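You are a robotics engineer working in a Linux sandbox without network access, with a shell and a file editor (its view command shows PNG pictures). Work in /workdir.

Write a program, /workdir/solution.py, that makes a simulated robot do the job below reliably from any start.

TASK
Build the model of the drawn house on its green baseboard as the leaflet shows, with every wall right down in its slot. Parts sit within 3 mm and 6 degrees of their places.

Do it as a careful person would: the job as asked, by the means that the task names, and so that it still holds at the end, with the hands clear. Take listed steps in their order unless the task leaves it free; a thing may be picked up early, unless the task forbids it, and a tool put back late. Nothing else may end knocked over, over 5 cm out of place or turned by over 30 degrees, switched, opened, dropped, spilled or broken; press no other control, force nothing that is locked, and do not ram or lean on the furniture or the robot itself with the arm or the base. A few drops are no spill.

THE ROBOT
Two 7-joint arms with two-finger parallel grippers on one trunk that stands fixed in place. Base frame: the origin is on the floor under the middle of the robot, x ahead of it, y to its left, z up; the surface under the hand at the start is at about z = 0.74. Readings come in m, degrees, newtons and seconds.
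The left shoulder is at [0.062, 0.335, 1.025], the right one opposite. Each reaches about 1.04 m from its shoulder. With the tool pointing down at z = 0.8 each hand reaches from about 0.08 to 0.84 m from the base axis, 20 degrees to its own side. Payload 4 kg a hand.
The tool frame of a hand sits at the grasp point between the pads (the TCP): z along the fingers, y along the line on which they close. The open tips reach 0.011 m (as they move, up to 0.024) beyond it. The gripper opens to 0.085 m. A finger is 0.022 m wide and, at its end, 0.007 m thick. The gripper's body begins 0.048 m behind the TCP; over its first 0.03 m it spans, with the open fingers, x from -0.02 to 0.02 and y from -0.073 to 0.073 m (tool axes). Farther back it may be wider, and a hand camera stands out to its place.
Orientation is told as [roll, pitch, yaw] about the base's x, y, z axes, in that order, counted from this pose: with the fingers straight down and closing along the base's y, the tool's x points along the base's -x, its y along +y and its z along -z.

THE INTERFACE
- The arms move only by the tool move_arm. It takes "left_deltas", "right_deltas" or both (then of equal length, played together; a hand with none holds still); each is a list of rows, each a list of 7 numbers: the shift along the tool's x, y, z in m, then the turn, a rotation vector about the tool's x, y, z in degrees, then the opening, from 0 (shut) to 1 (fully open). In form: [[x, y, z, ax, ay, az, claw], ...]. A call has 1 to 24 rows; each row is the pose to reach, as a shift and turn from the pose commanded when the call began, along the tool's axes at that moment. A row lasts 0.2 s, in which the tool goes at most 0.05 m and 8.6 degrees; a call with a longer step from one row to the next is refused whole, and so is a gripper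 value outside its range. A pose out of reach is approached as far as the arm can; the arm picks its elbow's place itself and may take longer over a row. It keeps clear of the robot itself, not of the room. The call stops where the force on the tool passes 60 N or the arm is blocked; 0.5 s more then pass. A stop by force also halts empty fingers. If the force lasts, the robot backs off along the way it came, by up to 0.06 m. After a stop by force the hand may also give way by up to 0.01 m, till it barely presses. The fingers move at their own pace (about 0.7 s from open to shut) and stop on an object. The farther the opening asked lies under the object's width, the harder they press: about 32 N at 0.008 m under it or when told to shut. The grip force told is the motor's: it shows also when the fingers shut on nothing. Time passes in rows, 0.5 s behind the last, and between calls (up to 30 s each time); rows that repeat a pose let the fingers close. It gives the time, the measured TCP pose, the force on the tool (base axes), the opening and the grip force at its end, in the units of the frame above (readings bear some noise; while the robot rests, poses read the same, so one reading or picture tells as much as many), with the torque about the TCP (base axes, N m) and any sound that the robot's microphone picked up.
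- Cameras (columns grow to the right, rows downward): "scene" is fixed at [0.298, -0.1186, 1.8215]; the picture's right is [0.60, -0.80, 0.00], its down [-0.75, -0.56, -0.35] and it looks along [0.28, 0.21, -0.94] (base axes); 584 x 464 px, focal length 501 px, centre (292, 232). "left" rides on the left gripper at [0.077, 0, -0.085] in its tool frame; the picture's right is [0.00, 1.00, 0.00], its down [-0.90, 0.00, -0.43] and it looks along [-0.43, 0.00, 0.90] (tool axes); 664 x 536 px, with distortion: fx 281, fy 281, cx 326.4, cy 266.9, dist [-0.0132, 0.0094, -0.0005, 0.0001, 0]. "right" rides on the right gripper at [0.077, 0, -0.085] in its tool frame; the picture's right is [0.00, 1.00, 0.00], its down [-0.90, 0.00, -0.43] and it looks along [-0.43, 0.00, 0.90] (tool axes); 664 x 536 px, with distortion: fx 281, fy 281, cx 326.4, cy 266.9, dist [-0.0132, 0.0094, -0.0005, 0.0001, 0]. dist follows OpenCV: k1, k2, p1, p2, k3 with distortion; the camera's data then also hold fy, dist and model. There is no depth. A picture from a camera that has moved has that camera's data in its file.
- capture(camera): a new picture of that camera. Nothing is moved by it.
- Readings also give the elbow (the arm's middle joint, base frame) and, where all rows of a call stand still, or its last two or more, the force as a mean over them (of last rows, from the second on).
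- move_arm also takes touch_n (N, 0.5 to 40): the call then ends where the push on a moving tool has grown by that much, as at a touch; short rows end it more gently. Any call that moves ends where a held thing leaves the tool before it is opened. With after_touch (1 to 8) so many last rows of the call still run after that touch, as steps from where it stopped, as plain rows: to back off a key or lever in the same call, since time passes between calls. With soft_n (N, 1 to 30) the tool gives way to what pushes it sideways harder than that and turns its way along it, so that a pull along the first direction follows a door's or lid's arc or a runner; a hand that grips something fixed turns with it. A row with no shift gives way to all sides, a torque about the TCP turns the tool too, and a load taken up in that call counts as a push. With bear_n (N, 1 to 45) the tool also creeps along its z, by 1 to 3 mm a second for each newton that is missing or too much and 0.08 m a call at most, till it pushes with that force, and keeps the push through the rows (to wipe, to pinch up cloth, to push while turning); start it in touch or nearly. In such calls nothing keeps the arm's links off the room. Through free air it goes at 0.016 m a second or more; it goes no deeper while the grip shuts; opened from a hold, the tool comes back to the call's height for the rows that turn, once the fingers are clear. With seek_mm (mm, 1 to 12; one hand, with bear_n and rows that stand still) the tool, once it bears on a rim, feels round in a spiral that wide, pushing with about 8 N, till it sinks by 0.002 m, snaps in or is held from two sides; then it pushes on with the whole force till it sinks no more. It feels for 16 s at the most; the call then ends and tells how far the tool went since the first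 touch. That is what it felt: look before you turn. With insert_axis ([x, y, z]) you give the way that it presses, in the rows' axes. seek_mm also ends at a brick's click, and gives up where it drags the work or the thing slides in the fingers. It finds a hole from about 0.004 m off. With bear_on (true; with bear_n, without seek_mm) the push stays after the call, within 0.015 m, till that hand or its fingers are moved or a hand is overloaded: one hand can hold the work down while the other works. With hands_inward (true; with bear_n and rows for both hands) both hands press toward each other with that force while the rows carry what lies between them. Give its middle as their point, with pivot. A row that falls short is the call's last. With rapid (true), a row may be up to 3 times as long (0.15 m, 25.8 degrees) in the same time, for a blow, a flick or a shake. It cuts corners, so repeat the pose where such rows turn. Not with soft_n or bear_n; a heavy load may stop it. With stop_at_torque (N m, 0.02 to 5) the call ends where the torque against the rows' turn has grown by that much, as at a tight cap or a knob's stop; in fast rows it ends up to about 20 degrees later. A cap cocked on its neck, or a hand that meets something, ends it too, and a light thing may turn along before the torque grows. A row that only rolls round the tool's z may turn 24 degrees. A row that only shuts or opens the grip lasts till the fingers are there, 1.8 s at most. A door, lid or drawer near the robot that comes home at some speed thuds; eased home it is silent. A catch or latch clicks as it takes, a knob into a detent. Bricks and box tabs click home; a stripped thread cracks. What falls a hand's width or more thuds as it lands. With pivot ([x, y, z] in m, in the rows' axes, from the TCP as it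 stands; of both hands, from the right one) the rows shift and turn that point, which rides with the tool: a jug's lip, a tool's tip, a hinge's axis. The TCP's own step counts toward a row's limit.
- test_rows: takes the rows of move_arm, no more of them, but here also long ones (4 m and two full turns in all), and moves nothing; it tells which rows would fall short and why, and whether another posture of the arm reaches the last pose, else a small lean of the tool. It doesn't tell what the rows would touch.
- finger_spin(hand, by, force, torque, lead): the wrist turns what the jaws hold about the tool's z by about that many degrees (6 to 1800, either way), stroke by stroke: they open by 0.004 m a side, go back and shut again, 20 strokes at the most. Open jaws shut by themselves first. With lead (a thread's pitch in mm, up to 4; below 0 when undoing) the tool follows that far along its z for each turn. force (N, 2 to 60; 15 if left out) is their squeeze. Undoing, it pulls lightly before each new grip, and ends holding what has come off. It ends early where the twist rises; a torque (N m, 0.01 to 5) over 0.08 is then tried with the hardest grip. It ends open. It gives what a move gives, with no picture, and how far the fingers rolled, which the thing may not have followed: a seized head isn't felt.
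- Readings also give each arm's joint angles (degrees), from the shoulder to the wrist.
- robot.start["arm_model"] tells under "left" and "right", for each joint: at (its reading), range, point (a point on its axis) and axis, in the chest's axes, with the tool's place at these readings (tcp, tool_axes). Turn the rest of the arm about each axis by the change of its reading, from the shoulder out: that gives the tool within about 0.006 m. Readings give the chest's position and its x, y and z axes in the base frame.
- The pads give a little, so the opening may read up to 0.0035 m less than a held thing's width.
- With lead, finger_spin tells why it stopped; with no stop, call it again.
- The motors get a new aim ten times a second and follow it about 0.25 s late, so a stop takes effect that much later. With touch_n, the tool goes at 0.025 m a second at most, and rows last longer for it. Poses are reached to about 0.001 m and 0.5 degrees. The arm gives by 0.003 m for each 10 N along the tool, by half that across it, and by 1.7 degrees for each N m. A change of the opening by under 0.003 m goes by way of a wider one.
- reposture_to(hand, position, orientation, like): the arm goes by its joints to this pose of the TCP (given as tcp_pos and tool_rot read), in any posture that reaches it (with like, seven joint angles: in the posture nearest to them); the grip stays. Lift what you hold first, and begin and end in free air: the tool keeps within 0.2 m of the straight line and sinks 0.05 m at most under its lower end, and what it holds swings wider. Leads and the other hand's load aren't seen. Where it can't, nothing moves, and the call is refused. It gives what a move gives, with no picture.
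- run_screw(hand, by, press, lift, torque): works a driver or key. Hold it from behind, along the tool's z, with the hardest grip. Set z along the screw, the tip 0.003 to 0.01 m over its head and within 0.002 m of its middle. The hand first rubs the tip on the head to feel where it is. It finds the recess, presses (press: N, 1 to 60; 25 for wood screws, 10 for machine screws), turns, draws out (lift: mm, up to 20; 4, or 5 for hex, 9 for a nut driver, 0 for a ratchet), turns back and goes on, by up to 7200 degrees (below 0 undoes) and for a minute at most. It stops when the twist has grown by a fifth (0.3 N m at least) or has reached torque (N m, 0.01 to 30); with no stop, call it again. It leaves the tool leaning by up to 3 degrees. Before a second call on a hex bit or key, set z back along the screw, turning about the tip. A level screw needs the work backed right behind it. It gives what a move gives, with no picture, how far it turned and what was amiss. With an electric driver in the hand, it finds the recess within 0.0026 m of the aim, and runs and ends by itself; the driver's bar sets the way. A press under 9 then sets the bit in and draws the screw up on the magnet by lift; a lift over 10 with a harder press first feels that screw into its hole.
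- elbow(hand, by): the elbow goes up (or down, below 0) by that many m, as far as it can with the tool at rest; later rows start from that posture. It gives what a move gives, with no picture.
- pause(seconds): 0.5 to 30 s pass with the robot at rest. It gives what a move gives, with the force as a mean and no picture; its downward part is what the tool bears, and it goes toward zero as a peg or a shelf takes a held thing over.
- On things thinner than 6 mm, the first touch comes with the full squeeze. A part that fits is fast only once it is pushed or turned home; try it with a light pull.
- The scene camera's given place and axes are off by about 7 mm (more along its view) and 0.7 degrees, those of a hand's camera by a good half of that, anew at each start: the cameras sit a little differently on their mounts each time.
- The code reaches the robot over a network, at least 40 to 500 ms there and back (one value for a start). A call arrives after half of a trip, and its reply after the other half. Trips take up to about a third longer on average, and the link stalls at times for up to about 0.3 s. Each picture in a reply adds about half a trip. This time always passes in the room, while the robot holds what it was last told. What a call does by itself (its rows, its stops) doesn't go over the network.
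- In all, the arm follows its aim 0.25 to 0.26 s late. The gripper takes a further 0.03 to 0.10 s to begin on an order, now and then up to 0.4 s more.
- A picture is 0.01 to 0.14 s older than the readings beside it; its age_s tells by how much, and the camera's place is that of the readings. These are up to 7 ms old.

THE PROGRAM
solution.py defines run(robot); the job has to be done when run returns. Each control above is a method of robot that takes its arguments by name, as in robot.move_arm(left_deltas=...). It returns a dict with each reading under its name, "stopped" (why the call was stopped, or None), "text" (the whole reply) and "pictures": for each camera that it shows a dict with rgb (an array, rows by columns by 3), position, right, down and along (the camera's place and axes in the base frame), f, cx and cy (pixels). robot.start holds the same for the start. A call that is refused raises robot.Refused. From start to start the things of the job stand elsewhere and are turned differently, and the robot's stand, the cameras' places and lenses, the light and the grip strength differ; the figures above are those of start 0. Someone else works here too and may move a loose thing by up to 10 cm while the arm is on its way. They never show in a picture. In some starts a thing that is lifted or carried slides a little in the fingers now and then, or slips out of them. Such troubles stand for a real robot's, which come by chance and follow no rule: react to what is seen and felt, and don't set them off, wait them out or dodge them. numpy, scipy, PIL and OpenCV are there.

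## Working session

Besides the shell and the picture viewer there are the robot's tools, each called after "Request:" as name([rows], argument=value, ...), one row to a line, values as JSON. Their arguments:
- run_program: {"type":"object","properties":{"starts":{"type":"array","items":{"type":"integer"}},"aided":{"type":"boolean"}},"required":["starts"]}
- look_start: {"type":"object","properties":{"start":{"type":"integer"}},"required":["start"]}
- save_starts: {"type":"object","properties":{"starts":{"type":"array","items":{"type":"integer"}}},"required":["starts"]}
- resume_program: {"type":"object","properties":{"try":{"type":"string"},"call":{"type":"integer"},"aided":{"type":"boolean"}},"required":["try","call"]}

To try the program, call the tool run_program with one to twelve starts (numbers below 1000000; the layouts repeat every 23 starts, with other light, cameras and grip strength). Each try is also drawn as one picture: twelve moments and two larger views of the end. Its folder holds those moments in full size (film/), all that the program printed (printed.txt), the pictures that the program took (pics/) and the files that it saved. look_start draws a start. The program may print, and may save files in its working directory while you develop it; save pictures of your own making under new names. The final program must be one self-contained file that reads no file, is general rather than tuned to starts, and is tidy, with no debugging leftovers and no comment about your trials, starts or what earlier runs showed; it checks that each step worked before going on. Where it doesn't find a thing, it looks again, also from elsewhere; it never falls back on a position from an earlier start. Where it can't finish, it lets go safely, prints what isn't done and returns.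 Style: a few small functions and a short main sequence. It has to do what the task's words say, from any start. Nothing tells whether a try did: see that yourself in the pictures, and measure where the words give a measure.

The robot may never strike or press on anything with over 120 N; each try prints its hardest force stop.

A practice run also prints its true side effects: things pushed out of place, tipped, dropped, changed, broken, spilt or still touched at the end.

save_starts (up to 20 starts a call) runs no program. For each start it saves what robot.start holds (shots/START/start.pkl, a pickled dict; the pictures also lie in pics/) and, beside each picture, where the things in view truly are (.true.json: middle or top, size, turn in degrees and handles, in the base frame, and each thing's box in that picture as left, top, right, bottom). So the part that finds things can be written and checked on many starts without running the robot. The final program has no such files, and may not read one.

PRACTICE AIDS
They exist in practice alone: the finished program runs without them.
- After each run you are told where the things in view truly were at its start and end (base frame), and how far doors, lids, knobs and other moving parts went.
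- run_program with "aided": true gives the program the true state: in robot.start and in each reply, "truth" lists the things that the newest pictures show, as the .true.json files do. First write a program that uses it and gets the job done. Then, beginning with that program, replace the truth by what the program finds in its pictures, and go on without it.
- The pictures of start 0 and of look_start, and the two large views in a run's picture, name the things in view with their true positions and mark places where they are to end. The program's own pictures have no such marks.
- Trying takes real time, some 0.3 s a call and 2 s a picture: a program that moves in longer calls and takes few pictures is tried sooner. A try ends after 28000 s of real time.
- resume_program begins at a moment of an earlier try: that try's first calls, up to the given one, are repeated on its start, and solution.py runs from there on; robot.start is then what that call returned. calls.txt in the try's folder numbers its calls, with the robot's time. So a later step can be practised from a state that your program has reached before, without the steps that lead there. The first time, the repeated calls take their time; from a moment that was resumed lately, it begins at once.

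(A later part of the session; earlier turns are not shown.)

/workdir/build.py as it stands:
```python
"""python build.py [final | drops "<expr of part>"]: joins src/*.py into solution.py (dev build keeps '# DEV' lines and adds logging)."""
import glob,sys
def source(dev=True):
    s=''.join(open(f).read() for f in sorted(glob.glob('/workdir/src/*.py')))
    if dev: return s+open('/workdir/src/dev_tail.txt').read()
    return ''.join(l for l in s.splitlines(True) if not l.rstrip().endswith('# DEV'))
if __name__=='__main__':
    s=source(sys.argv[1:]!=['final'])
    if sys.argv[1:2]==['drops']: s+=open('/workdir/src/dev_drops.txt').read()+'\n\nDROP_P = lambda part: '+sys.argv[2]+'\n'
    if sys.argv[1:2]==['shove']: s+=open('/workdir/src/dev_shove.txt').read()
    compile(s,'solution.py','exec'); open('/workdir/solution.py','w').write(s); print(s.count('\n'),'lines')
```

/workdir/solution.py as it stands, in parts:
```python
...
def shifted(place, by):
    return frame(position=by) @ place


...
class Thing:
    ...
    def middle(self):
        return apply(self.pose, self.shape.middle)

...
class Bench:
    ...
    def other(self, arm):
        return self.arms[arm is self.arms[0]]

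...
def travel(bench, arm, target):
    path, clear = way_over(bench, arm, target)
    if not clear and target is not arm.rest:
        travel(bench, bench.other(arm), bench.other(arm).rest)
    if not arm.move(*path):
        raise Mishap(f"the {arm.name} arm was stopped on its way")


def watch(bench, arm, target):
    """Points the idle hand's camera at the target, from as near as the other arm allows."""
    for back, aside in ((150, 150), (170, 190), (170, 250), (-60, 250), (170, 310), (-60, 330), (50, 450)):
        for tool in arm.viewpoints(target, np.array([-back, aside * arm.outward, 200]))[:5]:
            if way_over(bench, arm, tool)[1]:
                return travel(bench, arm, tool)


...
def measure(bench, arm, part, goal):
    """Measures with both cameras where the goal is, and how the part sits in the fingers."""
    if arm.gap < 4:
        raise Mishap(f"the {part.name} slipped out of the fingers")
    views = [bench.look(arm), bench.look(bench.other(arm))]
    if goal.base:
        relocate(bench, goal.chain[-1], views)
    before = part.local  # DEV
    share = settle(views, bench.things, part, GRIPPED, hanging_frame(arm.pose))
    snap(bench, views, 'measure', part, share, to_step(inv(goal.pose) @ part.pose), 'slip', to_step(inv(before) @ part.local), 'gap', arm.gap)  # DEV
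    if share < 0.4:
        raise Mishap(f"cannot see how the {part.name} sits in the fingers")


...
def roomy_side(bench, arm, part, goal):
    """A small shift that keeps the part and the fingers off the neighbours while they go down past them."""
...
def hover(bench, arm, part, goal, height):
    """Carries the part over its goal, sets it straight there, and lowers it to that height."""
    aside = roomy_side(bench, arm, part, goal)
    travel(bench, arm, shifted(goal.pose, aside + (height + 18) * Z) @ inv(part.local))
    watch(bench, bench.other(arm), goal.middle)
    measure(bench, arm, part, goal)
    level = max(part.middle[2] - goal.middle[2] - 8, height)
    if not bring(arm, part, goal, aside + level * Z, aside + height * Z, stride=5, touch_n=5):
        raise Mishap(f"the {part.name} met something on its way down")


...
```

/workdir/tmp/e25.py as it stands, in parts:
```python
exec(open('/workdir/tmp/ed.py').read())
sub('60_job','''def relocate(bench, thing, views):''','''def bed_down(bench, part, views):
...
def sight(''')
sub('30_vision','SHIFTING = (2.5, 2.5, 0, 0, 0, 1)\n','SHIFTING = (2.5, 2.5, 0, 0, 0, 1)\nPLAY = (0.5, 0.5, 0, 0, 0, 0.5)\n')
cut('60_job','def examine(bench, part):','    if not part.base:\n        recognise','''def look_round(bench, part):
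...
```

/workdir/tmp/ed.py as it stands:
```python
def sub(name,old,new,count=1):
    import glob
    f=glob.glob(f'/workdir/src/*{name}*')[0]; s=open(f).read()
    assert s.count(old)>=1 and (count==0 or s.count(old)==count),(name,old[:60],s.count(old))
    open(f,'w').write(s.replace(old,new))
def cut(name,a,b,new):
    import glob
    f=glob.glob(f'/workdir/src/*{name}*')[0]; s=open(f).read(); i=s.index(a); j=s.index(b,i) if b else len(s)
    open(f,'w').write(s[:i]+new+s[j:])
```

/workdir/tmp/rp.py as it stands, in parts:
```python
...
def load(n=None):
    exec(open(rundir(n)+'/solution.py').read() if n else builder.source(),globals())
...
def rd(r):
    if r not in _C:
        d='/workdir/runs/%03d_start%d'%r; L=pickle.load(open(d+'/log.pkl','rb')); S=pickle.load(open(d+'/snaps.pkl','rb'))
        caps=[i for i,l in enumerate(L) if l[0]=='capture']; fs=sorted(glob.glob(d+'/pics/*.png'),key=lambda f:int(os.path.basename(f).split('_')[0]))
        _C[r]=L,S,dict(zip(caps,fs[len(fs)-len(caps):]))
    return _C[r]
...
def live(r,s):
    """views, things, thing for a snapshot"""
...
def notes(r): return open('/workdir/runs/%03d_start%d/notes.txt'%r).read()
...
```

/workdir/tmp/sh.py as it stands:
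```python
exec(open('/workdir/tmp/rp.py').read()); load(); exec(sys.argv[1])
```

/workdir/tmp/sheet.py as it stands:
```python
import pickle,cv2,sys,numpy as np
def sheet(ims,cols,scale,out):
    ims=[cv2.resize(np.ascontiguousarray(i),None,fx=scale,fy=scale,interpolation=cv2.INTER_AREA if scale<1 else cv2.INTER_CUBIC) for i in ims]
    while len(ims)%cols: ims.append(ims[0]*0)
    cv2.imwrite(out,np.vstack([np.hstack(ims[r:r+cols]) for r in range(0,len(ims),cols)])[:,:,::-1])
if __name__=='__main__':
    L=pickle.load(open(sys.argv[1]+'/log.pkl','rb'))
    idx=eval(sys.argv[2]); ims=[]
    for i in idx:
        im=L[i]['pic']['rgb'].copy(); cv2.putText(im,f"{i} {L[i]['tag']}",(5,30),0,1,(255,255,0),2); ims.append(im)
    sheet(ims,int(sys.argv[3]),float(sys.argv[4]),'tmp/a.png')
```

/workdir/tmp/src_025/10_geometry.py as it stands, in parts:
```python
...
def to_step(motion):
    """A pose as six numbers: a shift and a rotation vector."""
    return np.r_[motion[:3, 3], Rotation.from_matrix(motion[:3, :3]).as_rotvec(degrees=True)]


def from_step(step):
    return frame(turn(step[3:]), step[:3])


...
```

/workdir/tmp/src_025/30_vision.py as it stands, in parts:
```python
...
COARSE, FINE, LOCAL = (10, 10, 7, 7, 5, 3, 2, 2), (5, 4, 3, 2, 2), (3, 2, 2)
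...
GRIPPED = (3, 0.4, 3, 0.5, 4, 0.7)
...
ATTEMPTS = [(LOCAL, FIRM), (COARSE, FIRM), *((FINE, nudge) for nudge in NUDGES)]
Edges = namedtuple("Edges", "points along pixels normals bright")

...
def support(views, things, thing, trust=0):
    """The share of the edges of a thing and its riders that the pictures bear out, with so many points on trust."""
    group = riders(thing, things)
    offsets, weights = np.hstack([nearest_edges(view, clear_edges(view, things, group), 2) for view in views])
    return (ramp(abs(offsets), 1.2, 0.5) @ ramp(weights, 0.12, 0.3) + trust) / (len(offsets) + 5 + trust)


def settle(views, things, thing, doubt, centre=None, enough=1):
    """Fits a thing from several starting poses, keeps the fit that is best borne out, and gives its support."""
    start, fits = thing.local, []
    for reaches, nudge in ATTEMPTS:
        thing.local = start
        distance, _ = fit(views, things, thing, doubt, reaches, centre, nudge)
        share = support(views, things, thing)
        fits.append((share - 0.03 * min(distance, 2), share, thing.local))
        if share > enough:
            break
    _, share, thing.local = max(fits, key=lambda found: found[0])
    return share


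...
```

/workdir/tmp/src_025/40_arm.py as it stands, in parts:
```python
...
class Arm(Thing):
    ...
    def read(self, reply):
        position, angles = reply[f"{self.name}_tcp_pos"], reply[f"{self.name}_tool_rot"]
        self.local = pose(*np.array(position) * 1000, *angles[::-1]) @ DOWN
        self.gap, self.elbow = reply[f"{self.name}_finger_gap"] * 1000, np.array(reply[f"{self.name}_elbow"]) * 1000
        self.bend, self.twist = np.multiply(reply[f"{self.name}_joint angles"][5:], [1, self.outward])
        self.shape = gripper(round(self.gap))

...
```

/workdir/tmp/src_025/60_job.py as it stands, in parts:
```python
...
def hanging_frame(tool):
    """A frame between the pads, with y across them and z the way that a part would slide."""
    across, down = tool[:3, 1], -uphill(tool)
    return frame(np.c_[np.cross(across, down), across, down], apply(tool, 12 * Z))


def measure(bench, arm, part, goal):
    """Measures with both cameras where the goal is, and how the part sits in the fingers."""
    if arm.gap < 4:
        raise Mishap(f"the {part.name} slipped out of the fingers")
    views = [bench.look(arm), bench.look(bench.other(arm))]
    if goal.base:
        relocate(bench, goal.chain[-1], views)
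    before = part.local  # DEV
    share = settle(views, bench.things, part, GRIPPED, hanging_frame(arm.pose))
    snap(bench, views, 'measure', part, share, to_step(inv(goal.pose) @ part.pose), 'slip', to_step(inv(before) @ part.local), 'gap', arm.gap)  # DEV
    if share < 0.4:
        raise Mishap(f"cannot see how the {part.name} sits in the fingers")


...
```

```bash
cd /workdir; cat > tmp/e26.py <<'EOF'
exec(open('/workdir/tmp/ed.py').read())
sub('30_vision','Edges = namedtuple(','SLIPS = [(FINE, (side * far, 0, sag * far, 0, 0, 0)) for side, far, sag in product((-1, 1), (2, 3, 4), (0, 1))]\nEdges = namedtuple(')
sub('30_vision','centre=None, enough=1):','centre=None, enough=1, attempts=ATTEMPTS):')
sub('30_vision','for reaches, nudge in ATTEMPTS:','for reaches, nudge in attempts:')
sub('60_job','GRIPPED, hanging_frame(arm.pose))','GRIPPED, hanging_frame(arm.pose), attempts=ATTEMPTS + SLIPS)')
EOF
python tmp/e26.py; cat > tmp/sl.py <<'EOF'
exec(open('/workdir/tmp/rp.py').read()); load()
cnt=0
for r in eval(sys.argv[1]):
    N={int(m[0]):np.array(m[1].split(),float) for m in re.findall(r'(\d+) measure .* slip \[([^\]]*)\]',notes(r))}
    for s in rd(r)[1]:
        if s['what']!='measure': continue
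        views,things,t=live(r,s); old=t.local; a=support(views,things,t); cnt+=1
        if a>.88: continue
        t.local=old@inv(from_step(N[s['i']]))
        b=settle(views,things,t,GRIPPED,hanging_frame(t.base.pose),attempts=SLIPS); d=to_step(inv(old)@t.local)
        if b>a-.02 and norm(d)>2: print(r,s['i'],t.name,round(a,2),round(b,2),d,flush=True)
print(cnt)
EOF
export OMP_NUM_THREADS=1 OPENBLAS_NUM_THREADS=1; (timeout 550 python tmp/sl.py "[(25,n) for n in (169,159,160,161,162,163,164,165,166,167)]" > tmp/sl1.txt &  timeout 550 python tmp/sl.py "[(25,168),(25,170)]+[(24,n) for n in range(151,159)]" > tmp/sl2.txt; wait); cat tmp/sl1.txt tmp/sl2.txt
```

```text
(25, 169) 536 wing storey 0.61 0.96 [22.09 -0.03  0.04 -0.02 -0.07  0.02]
(25, 169) 558 wing storey 0.56 0.6 [12.54 -0.01  0.06 -0.02 -0.08 -0.  ]
(25, 169) 562 wing storey 0.58 0.96 [28.5   0.04  0.48  0.13  1.29  0.21]
(25, 169) 566 wing storey 0.55 0.96 [31.85  0.2  -0.03  0.2  -1.55 -0.25]
(25, 169) 595 wing storey 0.49 0.97 [ 7.06 -0.18  0.23  0.04 -0.5  -0.38]
424
(24, 153) 238 left column 0.66 0.64 [ 2.72 -4.12 -2.42 -2.37 -1.61  0.  ]
(24, 156) 145 arched window wall 0.79 0.79 [-7.99  0.21 -6.36  0.15  0.36 -0.01]
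443
```

```bash
cd /workdir; awk '$1>=124 && $1<=160' runs/024_start156/notes.txt | grep -vE 'decks|baseboard' | cut -c1-190; for n in 163 166; do grep -B6 -A8 'MISHAP the arched' runs/025_start$n/notes.txt | grep -E 'measure|MISH|down' | cut -c1-190; done; python tmp/sh.py "
r=(24,156); ids=[s['i'] for s in rd(r)[1] if s['what']=='measure' and 124<s['i']<160]; print(ids)
show([(r,i,'arched window wall') for i in ids],half=110,cols=4,both=False,scale=.6)"
```

```text
 126 relocate wall rack 0.97 [612.10 266.74 740.00 0.00 0.00 -80.48]
 126 relocate arched window wall 0.89 [60.83 -124.97 7.21 0.02 -0.02 -0.14]
 129 at grip [2.37 0.12 -0.48 0.32 -0.08 -0.13] 8.20
 134 measure arched window wall 0.85 [2.80 -2.36 80.64 0.04 0.33 -0.29] slip [1.83 -0.23 -0.88 -0.10 0.37 -0.25] gap 8.20
 135    >> 303.50 stopped in row 14 (right hand): touch [0.40 -0.30 0.30]
 135 MISHAP the arched window wall met something on its way down
 137 plan arched window wall right w 8 final True cost 0.62 lean 0.67 [675.58 -75.99 751.00 0.00 0.00 86.62]
 142 measure arched window wall 0.87 [2.81 2.17 82.23 -0.31 -0.62 0.24] slip [-0.32 -0.12 0.30 -0.04 -0.30 0.10] gap 8.20
 145 measure arched window wall 0.79 [2.98 1.89 14.88 0.13 -0.82 -0.04] slip [0.53 0.09 0.01 0.10 -0.52 0.21] gap 8.20
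 146 down [-0.23 0.14 0.40 0.16 0.24 -0.17]
 151 relocate arched window wall 0.83 [33.06 -15.99 11.03 0.09 -0.28 179.96]
 151 placed arched window wall [-0.06 -0.01 0.03 -0.18 -0.06 -0.04]
 151 plan long plain wall right w 8 final True cost 6.24 lean 37.50 [753.72 -109.83 751.00 -0.00 -0.00 -93.40]
 155 relocate wall rack 0.98 [611.77 265.68 740.00 0.00 0.00 -80.50]
 155 relocate long plain wall 0.91 [-61.12 -24.97 7.26 -0.05 -0.01 -0.06]
 158 at grip [0.22 -0.73 1.20 0.16 0.21 -0.16] 8.00
 133 measure arched window wall 0.90 [2.31 -2.74 80.43 -0.04 -0.13 -0.09] slip [2.22 -0.08 0.21 -0.04 -0.28 0.01] gap 8.00
 134 MISHAP the arched window wall met something on its way down
 141 measure arched window wall 0.89 [2.39 1.99 80.98 0.06 -0.20 -0.29] slip [0.40 -0.17 -0.09 0.04 -0.26 -0.15] gap 8.00
 144 measure arched window wall 0.90 [2.08 2.63 14.37 0.01 -0.33 0.56] slip [-0.19 -0.11 -0.13 -0.04 -0.13 0.37] gap 8.00
 145 down [-0.60 -0.38 0.26 -0.34 0.03 0.07]
 138 measure arched window wall 0.90 [5.72 0.17 82.16 -0.22 -0.48 -0.14] slip [-0.60 0.02 -0.35 0.02 -0.16 -0.06] gap 8.10
 139 MISHAP the arched window wall met something on its way down
 146 measure arched window wall 0.90 [-1.04 -3.36 80.81 -0.27 0.12 0.22] slip [-0.10 -0.35 -0.23 -0.13 0.17 0.03] gap 8.10
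 149 measure arched window wall 0.87 [-1.21 -3.75 15.36 0.06 -0.33 -0.50] slip [0.24 0.07 0.19 -0.02 -0.12 -0.22] gap 8.10
 150 down [0.82 0.78 0.21 -0.14 0.09 -0.14]
[134, 142, 145]
```

View /workdir/tmp/a.png

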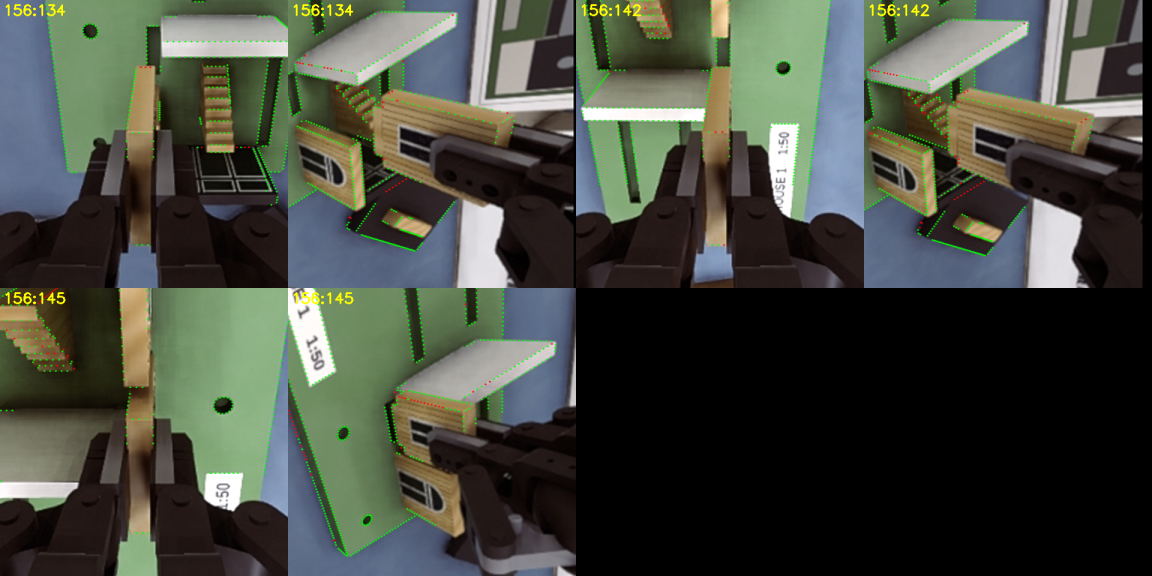

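```bash
cd /workdir; cat > tmp/e27.py <<'EOF'
exec(open('/workdir/tmp/ed.py').read())
sub('60_job','''    before = part.local  # DEV
    share = settle(views, bench.things, part, GRIPPED, hanging_frame(arm.pose), attempts=ATTEMPTS + SLIPS)
''','''    before, pads = part.local, hanging_frame(arm.pose)
    share = settle(views, bench.things, part, GRIPPED, pads)
    if share < 0.68:
        part.local = before
        share = settle(views, bench.things, part, GRIPPED, pads, attempts=ATTEMPTS + SIDESLIPS)
''')
sub('30_vision','SLIPS = [','SIDESLIPS = [')
sub('60_job','''    aside = roomy_side(bench, arm, part, goal)
    travel(bench, arm, shifted(goal.pose, aside + (height + 18) * Z) @ inv(part.local))
    watch(bench, bench.other(arm), goal.middle)
    measure(bench, arm, part, goal)
    level = max(part.middle[2] - goal.middle[2] - 8, height)
''','''    travel(bench, arm, shifted(goal.pose, (height + 18) * Z) @ inv(part.local))
    watch(bench, bench.other(arm), goal.middle)
    measure(bench, arm, part, goal)
    aside, level = roomy_side(bench, arm, part, goal), max(part.middle[2] - goal.middle[2] - 8, height)
''')
EOF
python tmp/e27.py; python build.py final; awk 'length>120' solution.py; diff <(cat tmp/src_025/*.py) <(cat src/*.py); python - <<'EOF'
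import ast,collections,builtins
t=ast.parse(open('/workdir/solution.py').read())
loads=collections.Counter(n.id for n in ast.walk(t) if isinstance(n,ast.Name) and isinstance(n.ctx,ast.Load))+collections.Counter(n.attr for n in ast.walk(t) if isinstance(n,ast.Attribute) and isinstance(n.ctx,ast.Load))
defs={n.name for n in ast.walk(t) if isinstance(n,(ast.FunctionDef,ast.ClassDef))}|{n.id for n in ast.walk(t) if isinstance(n,ast.Name) and isinstance(n.ctx,ast.Store)}|{a.arg for a in ast.walk(t) if isinstance(a,ast.arg)}|{(a.asname or a.name) for n in ast.walk(t) if isinstance(n,(ast.Import,ast.ImportFrom)) for a in n.names}|{h.name for h in ast.walk(t) if isinstance(h,ast.ExceptHandler)}
print('unused',[d for d in defs if not loads[d]])
print('undefined',{n.id for n in ast.walk(t) if isinstance(n,ast.Name)}-defs-set(dir(builtins)))
for f in ast.walk(t):
    if isinstance(f,ast.FunctionDef):
        st={n.id for n in ast.walk(f) if isinstance(n,ast.Name) and isinstance(n.ctx,ast.Store)}|{a.arg for a in f.args.args}; ld={n.id for n in ast.walk(f) if isinstance(n,ast.Name) and isinstance(n.ctx,ast.Load)}
        if st-ld-{'_','self'}: print(f.name,st-ld)
EOF
cp -r src tmp/src_026; cp solution.py tmp/final_026.py; sed -n '/^def follow(/,/^def sight/p' solution.py
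```

```text
1657 lines
384a385
> SIDESLIPS = [(FINE, (side * far, 0, sag * far, 0, 0, 0)) for side, far, sag in product((-1, 1), (2, 3, 4), (0, 1))]
555c556
< def settle(views, things, thing, doubt, centre=None, enough=1):
---
> def settle(views, things, thing, doubt, centre=None, enough=1, attempts=ATTEMPTS):
558c559
<     for reaches, nudge in ATTEMPTS:
---
>     for reaches, nudge in attempts:
1410,1411c1411,1415
<     before = part.local  # DEV
<     share = settle(views, bench.things, part, GRIPPED, hanging_frame(arm.pose))
---
>     before, pads = part.local, hanging_frame(arm.pose)
>     share = settle(views, bench.things, part, GRIPPED, pads)
>     if share < 0.68:
>         part.local = before
>         share = settle(views, bench.things, part, GRIPPED, pads, attempts=ATTEMPTS + SIDESLIPS)
1433,1434c1437
<     aside = roomy_side(bench, arm, part, goal)
<     travel(bench, arm, shifted(goal.pose, aside + (height + 18) * Z) @ inv(part.local))
---
>     travel(bench, arm, shifted(goal.pose, (height + 18) * Z) @ inv(part.local))
1437c1440
<     level = max(part.middle[2] - goal.middle[2] - 8, height)
---
>     aside, level = roomy_side(bench, arm, part, goal), max(part.middle[2] - goal.middle[2] - 8, height)
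unused ['run', '_']
undefined set()
def follow(bench, thing, views):
    """Fits a thing anew, searching the views for it if it seems to have been moved, and gives its support."""
    enough = 0.8 if thing in bench.stands else 0.9
    share = settle(views, bench.things, thing, SEATED if thing.base else SLIDING, enough=enough)
    if share < enough and not thing.origin:
        near = thing.pose
        if not recognise(bench, thing, views) or support(views, bench.things, thing) < share + 0.1:
            thing.put(near)
    return support(views, bench.things, thing)


def follow_decks(bench, stand, views):
    """Fits those decks on a stand anew that the views show well."""
    for deck in bench.decks(stand):
        before = deck.local
        if settle(views, bench.things, deck, SHIFTING, enough=0.8) < 0.55:
            deck.local = before


def bed_down(bench, part, views):
    """Takes a part that is right down as level and at its proper height, and measures its place once more."""
    if part.right_down:
        part.local = pose(*(part.places[0][:3, 3] + part.offset * [1, 1, 0]), heading(part.local[:3, 0]))
        fit(views, bench.things, part, PLAY, LOCAL)


def relocate(bench, thing, views):
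    """Measures where a thing is, and takes it as lost if the views do not show it."""
    share = follow(bench, thing, views)
    if share < 0.45:
        thing.lose()
        raise Mishap(f"the {thing.name} is not where it was")
    if thing in bench.stands:
        fit(views, bench.things, thing, SLIDING, LOCAL, jitter=CAMERA_JITTER)
        follow_decks(bench, thing, views)
    else:
        bed_down(bench, thing, views)


def sight(bench, part, arms):
```

Request:
run_program(starts=[171,172,173,174,175,176,177,178,179,180,181,182])

```text
start 171: the program ran to its end; ended at 1391 s after 578 calls; force stops 0; side effects: none; picture: runs/026_start171/film.png
truly, at the start (base frame, m): model baseboard middle [0.723, -0.063, 0.749], turned -93.0 degrees; arched door wall middle [0.716, 0.178, 0.777], turned -97.0 degrees; arched window wall middle [0.567, 0.196, 0.777], turned -97.0 degrees; tall glazed wall middle [0.617, 0.19, 0.777], turned -97.0 degrees; short plain wall middle [0.815, 0.166, 0.777], turned -97.0 degrees; long plain wall middle [0.681, 0.305, 0.777], turned -97.0 degrees; wing end wall middle [0.666, 0.184, 0.777], turned -97.0 degrees; wing back wall middle [0.731, 0.299, 0.777], turned -97.0 degrees; wing window wall middle [0.582, 0.317, 0.777], turned -97.0 degrees; short upper wall middle [0.83, 0.287, 0.774], turned -97.0 degrees; long upper wall middle [0.78, 0.293, 0.774], turned -97.0 degrees; low glazed wall middle [0.766, 0.172, 0.774], turned -97.0 degrees; long boarded wall middle [0.632, 0.311, 0.774], turned -97.0 degrees; porch column middle [0.556, 0.067, 0.777], turned -113.0 degrees; porch column middle [0.537, 0.021, 0.777], turned -113.0 degrees; model staircase middle [0.575, -0.137, 0.766],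 turned -106.0 degrees
truly, at the end (base frame, m): model baseboard middle [0.722, -0.064, 0.749], turned -93.0 degrees; arched window wall middle [0.705, -0.096, 0.781], turned -93.0 degrees; short plain wall middle [0.746, -0.079, 0.781], turned 177.0 degrees; wing window wall middle [0.738, -0.014, 0.781], turned -93.0 degrees; short upper wall middle [0.746, -0.078, 0.844], turned 177.0 degrees; long upper wall middle [0.784, -0.128, 0.845], turned -93.0 degrees; long boarded wall middle [0.703, -0.123, 0.844], turned -93.0 degrees; porch column middle [0.661, -0.164, 0.781], turned -139.0 degrees; porch column middle [0.666, -0.081, 0.781], turned -116.0 degrees; porch deck middle [0.721, -0.125, 0.826], turned -93.0 degrees; wing canopy middle [0.751, -0.009, 0.823], turned -93.0 degrees; wing upper storey middle [0.76, -0.016, 0.844], turned 87.0 degrees; skylight roof middle [0.761, -0.017, 0.87], turned -93.0 degrees; water tank roof middle [0.742, -0.127, 0.883], turned 87.0 degrees
The house is built.

start 172: the program ran to its end; ended at 1057 s after 493 calls; force stops 0; side effects: none; picture: runs/026_start172/film.png
truly, at the start (base frame, m): model baseboard middle [0.629, -0.085, 0.749], turned -91.0 degrees; arched door wall middle [0.605, 0.147, 0.777], turned -97.0 degrees; arched window wall middle [0.456, 0.165, 0.777], turned -97.0 degrees; tall glazed wall middle [0.506, 0.159, 0.777], turned -97.0 degrees; short plain wall middle [0.704, 0.134, 0.777], turned -97.0 degrees; long plain wall middle [0.57, 0.274, 0.777], turned -97.0 degrees; wing end wall middle [0.555, 0.153, 0.777], turned -97.0 degrees; wing back wall middle [0.62, 0.268, 0.777], turned -97.0 degrees; wing window wall middle [0.471, 0.286, 0.777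], turned -97.0 degrees; short upper wall middle [0.719, 0.256, 0.774], turned -97.0 degrees; long upper wall middle [0.67, 0.262, 0.774], turned -97.0 degrees; low glazed wall middle [0.655, 0.141, 0.774], turned -97.0 degrees; long boarded wall middle [0.521, 0.28, 0.774], turned -97.0 degrees; porch column middle [0.462, 0.002, 0.777], turned -81.0 degrees; porch column middle [0.47, -0.048, 0.777], turned -81.0 degrees; model staircase middle [0.468, -0.114, 0.766], turned 46.0 degrees
truly, at the end (base frame, m): model baseboard middle [0.628, -0.085, 0.749], turned -92.0 degrees; arched window wall middle [0.611, -0.117, 0.781], turned -92.0 degrees; short plain wall middle [0.652, -0.099, 0.781], turned -1.0 degrees; wing window wall middle [0.642, -0.034, 0.781], turned 88.0 degrees; short upper wall middle [0.652, -0.099, 0.844], turned 178.0 degrees; long upper wall middle [0.69, -0.148, 0.844], turned -92.0 degrees; long boarded wall middle [0.61, -0.145, 0.844], turned 88.0 degrees; porch column middle [0.569, -0.187, 0.781], turned -114.0 degrees; porch column middle [0.572, -0.103, 0.781], turned -92.0 degrees; porch deck middle [0.629, -0.146, 0.826], turned -92.0 degrees; wing canopy middle [0.656, -0.029, 0.823], turned -91.0 degrees; wing upper storey middle [0.664, -0.035, 0.844], turned -92.0 degrees; skylight roof middle [0.665, -0.036, 0.87], turned -92.0 degrees; water tank roof middle [0.651, -0.147, 0.882], turned -92.0 degrees
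The house is built.

start 173: the program ran to its end; ended at 1193 s after 554 calls; force stops 0; side effects: none; picture: runs/026_start173/film.png
truly, at the start (base frame, m): model baseboard middle [0.735, 0.113, 0.749], turned -81.0 degrees; arched door wall middle [0.683, 0.346, 0.777], turned -92.0 degrees; arched window wall middle [0.533, 0.352, 0.777], turned -92.0 degrees; tall glazed wall middle [0.583, 0.35, 0.777], turned -92.0 degrees; short plain wall middle [0.783, 0.342, 0.777], turned -92.0 degrees; long plain wall middle [0.639, 0.47, 0.777], turned -92.0 degrees; wing end wall middle [0.633, 0.348, 0.777], turned -92.0 degrees; wing back wall middle [0.688, 0.468, 0.777], turned -92.0 degrees; wing window wall middle [0.539, 0.474, 0.777], turned -92.0 degrees; short upper wall middle [0.788, 0.464, 0.774], turned -92.0 degrees; long upper wall middle [0.738, 0.466, 0.774], turned -92.0 degrees; low glazed wall middle [0.733, 0.344, 0.774], turned -92.0 degrees; long boarded wall middle [0.589, 0.472, 0.774], turned -92.0 degrees; porch column middle [0.534, 0.076, 0.777], turned -99.0 degrees; porch column middle [0.526, 0.027, 0.777], turned -99.0 degrees; model staircase middle [0.536, 0.147, 0.766], turned -13.0 degrees
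truly, at the end (base frame, m): model baseboard middle [0.672, 0.125, 0.749], turned -80.0 degrees; arched window wall middle [0.663, 0.089, 0.781], turned 100.0 degrees; short plain wall middle [0.698, 0.116, 0.781], turned -170.0 degrees; short upper wall middle [0.698, 0.115, 0.844], turned -170.0 degrees; long boarded wall middle [0.667, 0.061, 0.844], turned 100.0 degrees; porch column middle [0.621, 0.096, 0.781], turned -103.0 degrees; porch deck middle [0.685, 0.064, 0.826], turned -79.0 degrees; wing canopy middle [0.688, 0.184, 0.823], turned -80.0 degrees; wing upper storey middle [0.697, 0.179, 0.844], turned -80.0 degrees; skylight roof middle [0.697, 0.179, 0.87], turned -80.0 degrees; water tank roof middle [0.707, 0.069, 0.882], turned -79.0 degrees; slotted wall holder middle [0.661, 0.417, 0.747], turned -92.0 degrees
Trying again: the baseboard is not where it was
Trying again: the right arm was stopped on its way
The house is built.

start 174: the program ran to its end; ended at 1508 s after 673 calls; force stops 0; side effects: none; picture: runs/026_start174/film.png
truly, at the start (base frame, m): model baseboard middle [0.705, 0.063, 0.749], turned -90.0 degrees; arched door wall middle [0.681, 0.291, 0.777], turned -86.0 degrees; arched window wall middle [0.531, 0.282, 0.777], turned -86.0 degrees; tall glazed wall middle [0.581, 0.285, 0.777], turned -86.0 degrees; short plain wall middle [0.781, 0.298, 0.777], turned -86.0 degrees; long plain wall middle [0.624, 0.41, 0.777], turned -86.0 degrees; wing end wall middle [0.631, 0.288, 0.777], turned -86.0 degrees; wing back wall middle [0.673, 0.413, 0.777], turned -86.0 degrees; wing window wall middle [0.524, 0.404, 0.777], turned -86.0 degrees; short upper wall middle [0.773, 0.419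, 0.774], turned -86.0 degrees; long upper wall middle [0.723, 0.416, 0.774], turned -86.0 degrees; low glazed wall middle [0.731, 0.295, 0.774], turned -86.0 degrees; long boarded wall middle [0.574, 0.407, 0.774], turned -86.0 degrees; porch column middle [0.564, 0.122, 0.777], turned -85.0 degrees; porch column middle [0.568, 0.072, 0.777], turned -85.0 degrees; model staircase middle [0.567, 0.202, 0.766], turned -162.0 degrees
truly, at the end (base frame, m): model baseboard middle [0.689, 0.065, 0.749], turned -94.0 degrees; arched window wall middle [0.671, 0.033, 0.781], turned -94.0 degrees; short plain wall middle [0.712, 0.05, 0.781], turned 176.0 degrees; wing window wall middle [0.704, 0.115, 0.781], turned 86.0 degrees; short upper wall middle [0.712, 0.049, 0.844], turned 176.0 degrees; long upper wall middle [0.749, -0.002, 0.844], turned 86.0 degrees; long boarded wall middle [0.668, 0.005, 0.844], turned -94.0 degrees; porch column middle [0.632, 0.048, 0.781], turned -94.0 degrees; porch column middle [0.627, -0.035, 0.781], turned -93.0 degrees; porch deck middle [0.687, 0.003, 0.826], turned -94.0 degrees; wing canopy middle [0.718, 0.119, 0.823], turned -94.0 degrees; wing upper storey middle [0.726, 0.113, 0.844], turned -94.0 degrees; skylight roof middle [0.726, 0.113, 0.87], turned 86.0 degrees; water tank roof middle [0.709, 0.001, 0.882], turned 85.0 degrees; slotted wall holder middle [0.651, 0.36, 0.747], turned -86.0 degrees
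Trying again: the left arm was stopped on its way
Trying again: the right arm was stopped on its way
Trying again: the fingers missed the wing roof
The house is built.

start 175: the program ran to its end; ended at 952 s after 483 calls; force stops 0; side effects: none; picture: runs/026_start175/film.png
truly, at the start (base frame, m): model baseboard middle [0.654, -0.031, 0.749], turned -80.0 degrees; arched door wall middle [0.655, 0.212, 0.777], turned -98.0 degrees; arched window wall middle [0.507, 0.232, 0.777], turned -98.0 degrees; tall glazed wall middle [0.556, 0.225, 0.777], turned -98.0 degrees; short plain wall middle [0.755, 0.198, 0.777], turned -98.0 degrees; long plain wall middle [0.623, 0.339, 0.777], turned -98.0 degrees; wing end wall middle [0.606, 0.219, 0.777], turned -98.0 degrees; wing back wall middle [0.672, 0.333, 0.777], turned -98.0 degrees; wing window wall middle [0.524, 0.353, 0.777], turned -98.0 degrees; short upper wall middle [0.771, 0.319, 0.774], turned -98.0 degrees; long upper wall middle [0.722, 0.326, 0.774], turned -98.0 degrees; low glazed wall middle [0.705, 0.205, 0.774], turned -98.0 degrees; long boarded wall middle [0.573, 0.346, 0.774], turned -98.0 degrees; porch column middle [0.514, 0.087, 0.777], turned -96.0 degrees; porch column middle [0.509, 0.037, 0.777], turned -96.0 degrees; model staircase middle [0.776, -0.227, 0.766], turned 71.0 degrees
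truly, at the end (base frame, m): model baseboard middle [0.655, -0.031, 0.749], turned -80.0 degrees; arched window wall middle [0.645, -0.067, 0.781], turned -80.0 degrees; short plain wall middle [0.681, -0.041, 0.781], turned 10.0 degrees; short upper wall middle [0.68, -0.042, 0.844], turned -169.0 degrees; long upper wall middle [0.728, -0.081, 0.844], turned 100.0 degrees; long boarded wall middle [0.65, -0.096, 0.844], turned 100.0 degrees; porch column middle [0.603, -0.062, 0.781], turned -103.0 degrees; porch deck middle [0.667, -0.093, 0.826], turned -80.0 degrees; wing canopy middle [0.669, 0.028, 0.823], turned -79.0 degrees; wing upper storey middle [0.679, 0.024, 0.844], turned -79.0 degrees; skylight roof middle [0.68, 0.024, 0.87], turned 101.0 degrees; water tank roof middle [0.69, -0.088, 0.882], turned 100.0 degrees
The house is built.

start 176: the program ran to its end; ended at 928 s after 482 calls; force stops 0; side effects: none; picture: runs/026_start176/film.png
truly, at the start (base frame, m): model baseboard middle [0.634, -0.054, 0.749], turned -89.0 degrees; arched door wall middle [0.643, 0.186, 0.777], turned -85.0 degrees; arched window wall middle [0.493, 0.173, 0.777], turned -85.0 degrees; tall glazed wall middle [0.543, 0.177, 0.777], turned -85.0 degrees; short plain wall middle [0.742, 0.195, 0.777], turned -85.0 degrees; long plain wall middle [0.582, 0.303, 0.777], turned -85.0 degrees; wing end wall middle [0.593, 0.182, 0.777], turned -85.0 degrees; wing back wall middle [0.632, 0.308, 0.777], turned -85.0 degrees; wing window wall middle [0.482, 0.294, 0.777], turned -85.0 degrees; short upper wall middle [0.731, 0.317, 0.774], turned -85.0 degrees; long upper wall middle [0.682, 0.312, 0.774], turned -85.0 degrees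; low glazed wall middle [0.692, 0.191, 0.774], turned -85.0 degrees; long boarded wall middle [0.532, 0.299, 0.774], turned -85.0 degrees; porch column middle [0.511, -0.035, 0.777], turned -99.0 degrees; porch column middle [0.503, -0.084, 0.777], turned -99.0 degrees; model staircase middle [0.773, -0.215, 0.766], turned -81.0 degrees
truly, at the end (base frame, m): model baseboard middle [0.634, -0.054, 0.749], turned -89.0 degrees; arched window wall middle [0.618, -0.088, 0.781], turned -90.0 degrees; tall glazed wall middle [0.659, -0.164, 0.781], turned -179.0 degrees; short plain wall middle [0.658, -0.068, 0.781], turned 1.0 degrees; wing window wall middle [0.645, -0.004, 0.781], turned -89.0 degrees; short upper wall middle [0.658, -0.068, 0.844], turned 1.0 degrees; low glazed wall middle [0.659, -0.164, 0.844], turned 1.0 degrees; long boarded wall middle [0.618, -0.117, 0.844], turned -89.0 degrees; porch column middle [0.578, -0.076, 0.781], turned -89.0 degrees; porch column middle [0.579, -0.16, 0.781], turned -111.0 degrees; porch deck middle [0.636, -0.116, 0.826], turned -89.0 degrees; wing canopy middle [0.658, 0.002, 0.823], turned -89.0 degrees; wing upper storey middle [0.668, -0.005, 0.844], turned 91.0 degrees; skylight roof middle [0.668, -0.005, 0.87], turned -89.0 degrees; water tank roof middle [0.659, -0.115, 0.882], turned -89.0 degrees
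The house is built.

start 177: the program ran to its end; ended at 1476 s after 586 calls; force stops 0; side effects: none; picture: runs/026_start177/film.png
truly, at the start (base frame, m): model baseboard middle [0.722, -0.017, 0.749], turned -89.0 degrees; arched door wall middle [0.677, 0.239, 0.777], turned -88.0 degrees; arched window wall middle [0.527, 0.232, 0.777], turned -88.0 degrees; tall glazed wall middle [0.577, 0.234, 0.777], turned -88.0 degrees; short plain wall middle [0.777, 0.243, 0.777], turned -88.0 degrees; long plain wall middle [0.622, 0.358, 0.777], turned -88.0 degrees; wing end wall middle [0.627, 0.236, 0.777], turned -88.0 degrees; wing back wall middle [0.671, 0.36, 0.777], turned -88.0 degrees; wing window wall middle [0.522, 0.354, 0.777], turned -88.0 degrees; short upper wall middle [0.771, 0.365, 0.774], turned -88.0 degrees; long upper wall middle [0.721, 0.363, 0.774], turned -88.0 degrees; low glazed wall middle [0.727, 0.241, 0.774], turned -88.0 degrees; long boarded wall middle [0.572, 0.356, 0.774], turned -88.0 degrees; porch column middle [0.597, 0.043, 0.777], turned -108.0 degrees; porch column middle [0.582, -0.005, 0.777], turned -108.0 degrees; model staircase middle [0.531, -0.038, 0.766], turned 93.0 degrees
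truly, at the end (base frame, m): model baseboard middle [0.704, -0.016, 0.749], turned -95.0 degrees; arched window wall middle [0.685, -0.048, 0.781], turned -95.0 degrees; short plain wall middle [0.728, -0.032, 0.781], turned -5.0 degrees; wing window wall middle [0.72, 0.034, 0.781], turned -95.0 degrees; short upper wall middle [0.729, -0.032, 0.844], turned 176.0 degrees; long boarded wall middle [0.685, -0.077, 0.844], turned -94.0 degrees; porch column middle [0.647, -0.031, 0.781], turned -95.0 degrees; porch column middle [0.64, -0.115, 0.781], turned -117.0 degrees; porch deck middle [0.703, -0.078, 0.826], turned -94.0 degrees; wing canopy middle [0.733, 0.037, 0.823], turned -94.0 degrees; wing upper storey middle [0.742, 0.03, 0.844], turned -94.0 degrees; skylight roof middle [0.741, 0.03, 0.87], turned -94.0 degrees; water tank roof middle [0.725, -0.08, 0.882], turned 85.0 degrees
The house is built.

start 178: the program ran to its end; ended at 984 s after 485 calls; force stops 0; side effects: none; picture: runs/026_start178/film.png
truly, at the start (base frame, m): model baseboard middle [0.65, 0.006, 0.749], turned -87.0 degrees; arched door wall middle [0.656, 0.222, 0.777], turned -99.0 degrees; arched window wall middle [0.508, 0.246, 0.777], turned -99.0 degrees; tall glazed wall middle [0.558, 0.238, 0.777], turned -99.0 degrees; short plain wall middle [0.755, 0.206, 0.777], turned -99.0 degrees; long plain wall middle [0.627, 0.35, 0.777], turned -99.0 degrees; wing end wall middle [0.607, 0.23, 0.777], turned -99.0 degrees; wing back wall middle [0.676, 0.342, 0.777], turned -99.0 degrees; wing window wall middle [0.528, 0.367, 0.777], turned -99.0 degrees; short upper wall middle [0.775, 0.326, 0.774], turned -99.0 degrees; long upper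 wall middle [0.726, 0.334, 0.774], turned -99.0 degrees; low glazed wall middle [0.706, 0.214, 0.774], turned -99.0 degrees; long boarded wall middle [0.578, 0.358, 0.774], turned -99.0 degrees; porch column middle [0.511, 0.073, 0.777], turned -80.0 degrees; porch column middle [0.52, 0.024, 0.777], turned -80.0 degrees; model staircase middle [0.474, -0.044, 0.766], turned -45.0 degrees
truly, at the end (base frame, m): model baseboard middle [0.65, 0.006, 0.749], turned -87.0 degrees; arched window wall middle [0.636, -0.028, 0.781], turned -87.0 degrees; short plain wall middle [0.675, -0.007, 0.781], turned 3.0 degrees; wing window wall middle [0.66, 0.056, 0.781], turned 93.0 degrees; short upper wall middle [0.675, -0.008, 0.844], turned -178.0 degrees; long upper wall middle [0.717, -0.054, 0.844], turned 92.0 degrees; long boarded wall middle [0.636, -0.057, 0.844], turned 92.0 degrees; porch column middle [0.599, -0.101, 0.781], turned -109.0 degrees; porch column middle [0.596, -0.017, 0.781], turned -87.0 degrees; porch deck middle [0.655, -0.057, 0.826], turned -88.0 degrees; wing canopy middle [0.672, 0.063, 0.823], turned -88.0 degrees; wing upper storey middle [0.682, 0.057, 0.844], turned 92.0 degrees; skylight roof middle [0.682, 0.057, 0.87], turned -88.0 degrees; water tank roof middle [0.677, -0.056, 0.882], turned 92.0 degrees
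Trying again: the fingers missed the wing storey
The house is built.

start 179: the program ran to its end; ended at 1065 s after 549 calls; force stops 0; side effects: none; picture: runs/026_start179/film.png
truly, at the start (base frame, m): model baseboard middle [0.693, -0.044, 0.749], turned -93.0 degrees; arched door wall middle [0.646, 0.21, 0.777], turned -81.0 degrees; arched window wall middle [0.498, 0.186, 0.777], turned -81.0 degrees; tall glazed wall middle [0.548, 0.194, 0.777], turned -81.0 degrees; short plain wall middle [0.745, 0.226, 0.777], turned -81.0 degrees; long plain wall middle [0.577, 0.322, 0.777], turned -81.0 degrees; wing end wall middle [0.597, 0.202, 0.777], turned -81.0 degrees; wing back wall middle [0.626, 0.33, 0.777], turned -81.0 degrees; wing window wall middle [0.478, 0.306, 0.777], turned -81.0 degrees; short upper wall middle [0.725, 0.347, 0.774], turned -81.0 degrees; long upper wall middle [0.676, 0.339, 0.774], turned -81.0 degrees; low glazed wall middle [0.696, 0.218, 0.774], turned -81.0 degrees; long boarded wall middle [0.528, 0.314, 0.774], turned -81.0 degrees; porch column middle [0.505, 0.041, 0.777], turned -77.0 degrees; porch column middle [0.516, -0.008, 0.777], turned -77.0 degrees; model staircase middle [0.488, -0.087, 0.766], turned -134.0 degrees
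truly, at the end (base frame, m): model baseboard middle [0.693, -0.044, 0.749], turned -93.0 degrees; arched window wall middle [0.675, -0.077, 0.781], turned -93.0 degrees; short plain wall middle [0.716, -0.06, 0.781], turned -3.0 degrees; wing window wall middle [0.708, 0.005, 0.781], turned 87.0 degrees; short upper wall middle [0.717, -0.059, 0.844], turned -3.0 degrees; long boarded wall middle [0.675, -0.105, 0.844], turned 87.0 degrees; porch column middle [0.631, -0.145, 0.781], turned -93.0 degrees; porch column middle [0.636, -0.061, 0.781], turned -93.0 degrees; porch deck middle [0.692, -0.106, 0.826], turned -93.0 degrees; wing canopy middle [0.721, 0.01, 0.823], turned -93.0 degrees; wing upper storey middle [0.73, 0.003, 0.844], turned 87.0 degrees; skylight roof middle [0.73, 0.003, 0.87], turned -93.0 degrees; water tank roof middle [0.714, -0.107, 0.882], turned 86.0 degrees
Trying again: the fingers missed the main roof
The house is built.

start 180: the program ran to its end; ended at 1454 s after 619 calls; force stops 0; side effects: none; picture: runs/026_start180/film.png
truly, at the start (base frame, m): model baseboard middle [0.716, 0.1, 0.749], turned -87.0 degrees; arched door wall middle [0.728, 0.342, 0.777], turned -88.0 degrees; arched window wall middle [0.578, 0.337, 0.777], turned -88.0 degrees; tall glazed wall middle [0.628, 0.339, 0.777], turned -88.0 degrees; short plain wall middle [0.828, 0.345, 0.777], turned -88.0 degrees; long plain wall middle [0.674, 0.462, 0.777], turned -88.0 degrees; wing end wall middle [0.678, 0.341, 0.777], turned -88.0 degrees; wing back wall middle [0.724, 0.464, 0.777], turned -88.0 degrees; wing window wall middle [0.574, 0.459, 0.777], turned -88.0 degrees; short upper wall middle [0.824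, 0.467, 0.774], turned -88.0 degrees; long upper wall middle [0.774, 0.466, 0.774], turned -88.0 degrees; low glazed wall middle [0.778, 0.344, 0.774], turned -88.0 degrees; long boarded wall middle [0.624, 0.461, 0.774], turned -88.0 degrees; porch column middle [0.53, 0.178, 0.777], turned -91.0 degrees; porch column middle [0.529, 0.128, 0.777], turned -91.0 degrees; model staircase middle [0.576, 0.106, 0.766], turned 97.0 degrees
truly, at the end (base frame, m): model baseboard middle [0.7, 0.099, 0.749], turned -83.0 degrees; wing window wall middle [0.706, 0.15, 0.781], turned 97.0 degrees; long boarded wall middle [0.691, 0.034, 0.844], turned 96.0 degrees; porch column middle [0.646, 0.072, 0.781], turned -106.0 degrees; porch column middle [0.656, -0.011, 0.781], turned -106.0 degrees; porch deck middle [0.71, 0.036, 0.826], turned -84.0 degrees; wing canopy middle [0.719, 0.156, 0.823], turned -83.0 degrees; wing upper storey middle [0.728, 0.151, 0.844], turned -83.0 degrees; skylight roof middle [0.728, 0.151, 0.87], turned -83.0 degrees; water tank roof middle [0.731, 0.039, 0.882], turned 97.0 degrees
Trying again: the right arm was stopped on its way
Trying again: the left arm was stopped on its way
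Trying again: the fingers missed the main roof
The house is built.

start 181: the program ran to its end; ended at 1265 s after 597 calls; force stops 0; side effects: none; picture: runs/026_start181/film.png
truly, at the start (base frame, m): model baseboard middle [0.715, -0.088, 0.749], turned -86.0 degrees; arched door wall middle [0.681, 0.132, 0.777], turned -88.0 degrees; arched window wall middle [0.532, 0.127, 0.777], turned -88.0 degrees; tall glazed wall middle [0.582, 0.128, 0.777], turned -88.0 degrees; short plain wall middle [0.781, 0.135, 0.777], turned -88.0 degrees; long plain wall middle [0.627, 0.252, 0.777], turned -88.0 degrees; wing end wall middle [0.632, 0.13, 0.777], turned -88.0 degrees; wing back wall middle [0.677, 0.254, 0.777], turned -88.0 degrees; wing window wall middle [0.528, 0.249, 0.777], turned -88.0 degrees; short upper wall middle [0.777, 0.257, 0.774], turned -88.0 degrees; long upper wall middle [0.727, 0.255, 0.774], turned -88.0 degrees; low glazed wall middle [0.731, 0.133, 0.774], turned -88.0 degrees; long boarded wall middle [0.577, 0.25, 0.774], turned -88.0 degrees; porch column middle [0.465, -0.142, 0.777], turned -88.0 degrees; porch column middle [0.466, -0.192, 0.777], turned -88.0 degrees; model staircase middle [0.629, -0.272, 0.766], turned 90.0 degrees
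truly, at the end (base frame, m): model baseboard middle [0.69, -0.088, 0.749], turned -92.0 degrees; arched window wall middle [0.673, -0.121, 0.781], turned -92.0 degrees; short plain wall middle [0.713, -0.103, 0.781], turned -2.0 degrees; wing window wall middle [0.703, -0.038, 0.781], turned 88.0 degrees; short upper wall middle [0.714, -0.104, 0.845], turned -2.0 degrees; low glazed wall middle [0.711, -0.2, 0.844], turned -2.0 degrees; long boarded wall middle [0.673, -0.15, 0.844], turned -92.0 degrees; porch column middle [0.633, -0.106, 0.781], turned -92.0 degrees; porch column middle [0.63, -0.191, 0.781], turned -92.0 degrees; porch deck middle [0.691, -0.151, 0.826], turned -92.0 degrees; wing canopy middle [0.717, -0.034, 0.823], turned -92.0 degrees; wing upper storey middle [0.726, -0.041, 0.844], turned 88.0 degrees; skylight roof middle [0.726, -0.041, 0.87], turned -92.0 degrees; water tank roof middle [0.712, -0.151, 0.882], turned -92.0 degrees
The house is built.

start 182: the program ran to its end; ended at 1158 s after 485 calls; force stops 0; side effects: none; picture: runs/026_start182/film.png
truly, at the start (base frame, m): model baseboard middle [0.629, 0.049, 0.749], turned -74.0 degrees; arched door wall middle [0.6, 0.284, 0.777], turned -82.0 degrees; arched window wall middle [0.451, 0.264, 0.777], turned -82.0 degrees; tall glazed wall middle [0.501, 0.271, 0.777], turned -82.0 degrees; short plain wall middle [0.699, 0.297, 0.777], turned -82.0 degrees; long plain wall middle [0.535, 0.398, 0.777], turned -82.0 degrees; wing end wall middle [0.551, 0.277, 0.777], turned -82.0 degrees; wing back wall middle [0.584, 0.405, 0.777], turned -82.0 degrees; wing window wall middle [0.436, 0.385, 0.777], turned -82.0 degrees; short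 upper wall middle [0.683, 0.418, 0.774], turned -82.0 degrees; long upper wall middle [0.634, 0.411, 0.774], turned -82.0 degrees; low glazed wall middle [0.65, 0.29, 0.774], turned -82.0 degrees; long boarded wall middle [0.485, 0.392, 0.774], turned -82.0 degrees; porch column middle [0.437, 0.062, 0.777], turned -103.0 degrees; porch column middle [0.425, 0.014, 0.777], turned -103.0 degrees; model staircase middle [0.601, -0.225, 0.766], turned 108.0 degrees
truly, at the end (base frame, m): model baseboard middle [0.629, 0.049, 0.749], turned -74.0 degrees; arched window wall middle [0.622, 0.013, 0.781], turned -74.0 degrees; short plain wall middle [0.656, 0.042, 0.781], turned 16.0 degrees; short upper wall middle [0.656, 0.041, 0.844], turned -164.0 degrees; long upper wall middle [0.708, 0.006, 0.844], turned 107.0 degrees; long boarded wall middle [0.631, -0.016, 0.844], turned 106.0 degrees; porch column middle [0.58, 0.015, 0.781], turned -96.0 degrees; porch deck middle [0.649, -0.011, 0.826], turned -74.0 degrees; wing canopy middle [0.638, 0.109, 0.823], turned -74.0 degrees; wing upper storey middle [0.649, 0.105, 0.844], turned 106.0 degrees; skylight roof middle [0.65, 0.105, 0.87], turned -74.0 degrees; water tank roof middle [0.67, -0.005, 0.882], turned -74.0 degrees; slotted wall holder middle [0.566, 0.35, 0.747], turned -82.0 degrees
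The house is built.
```

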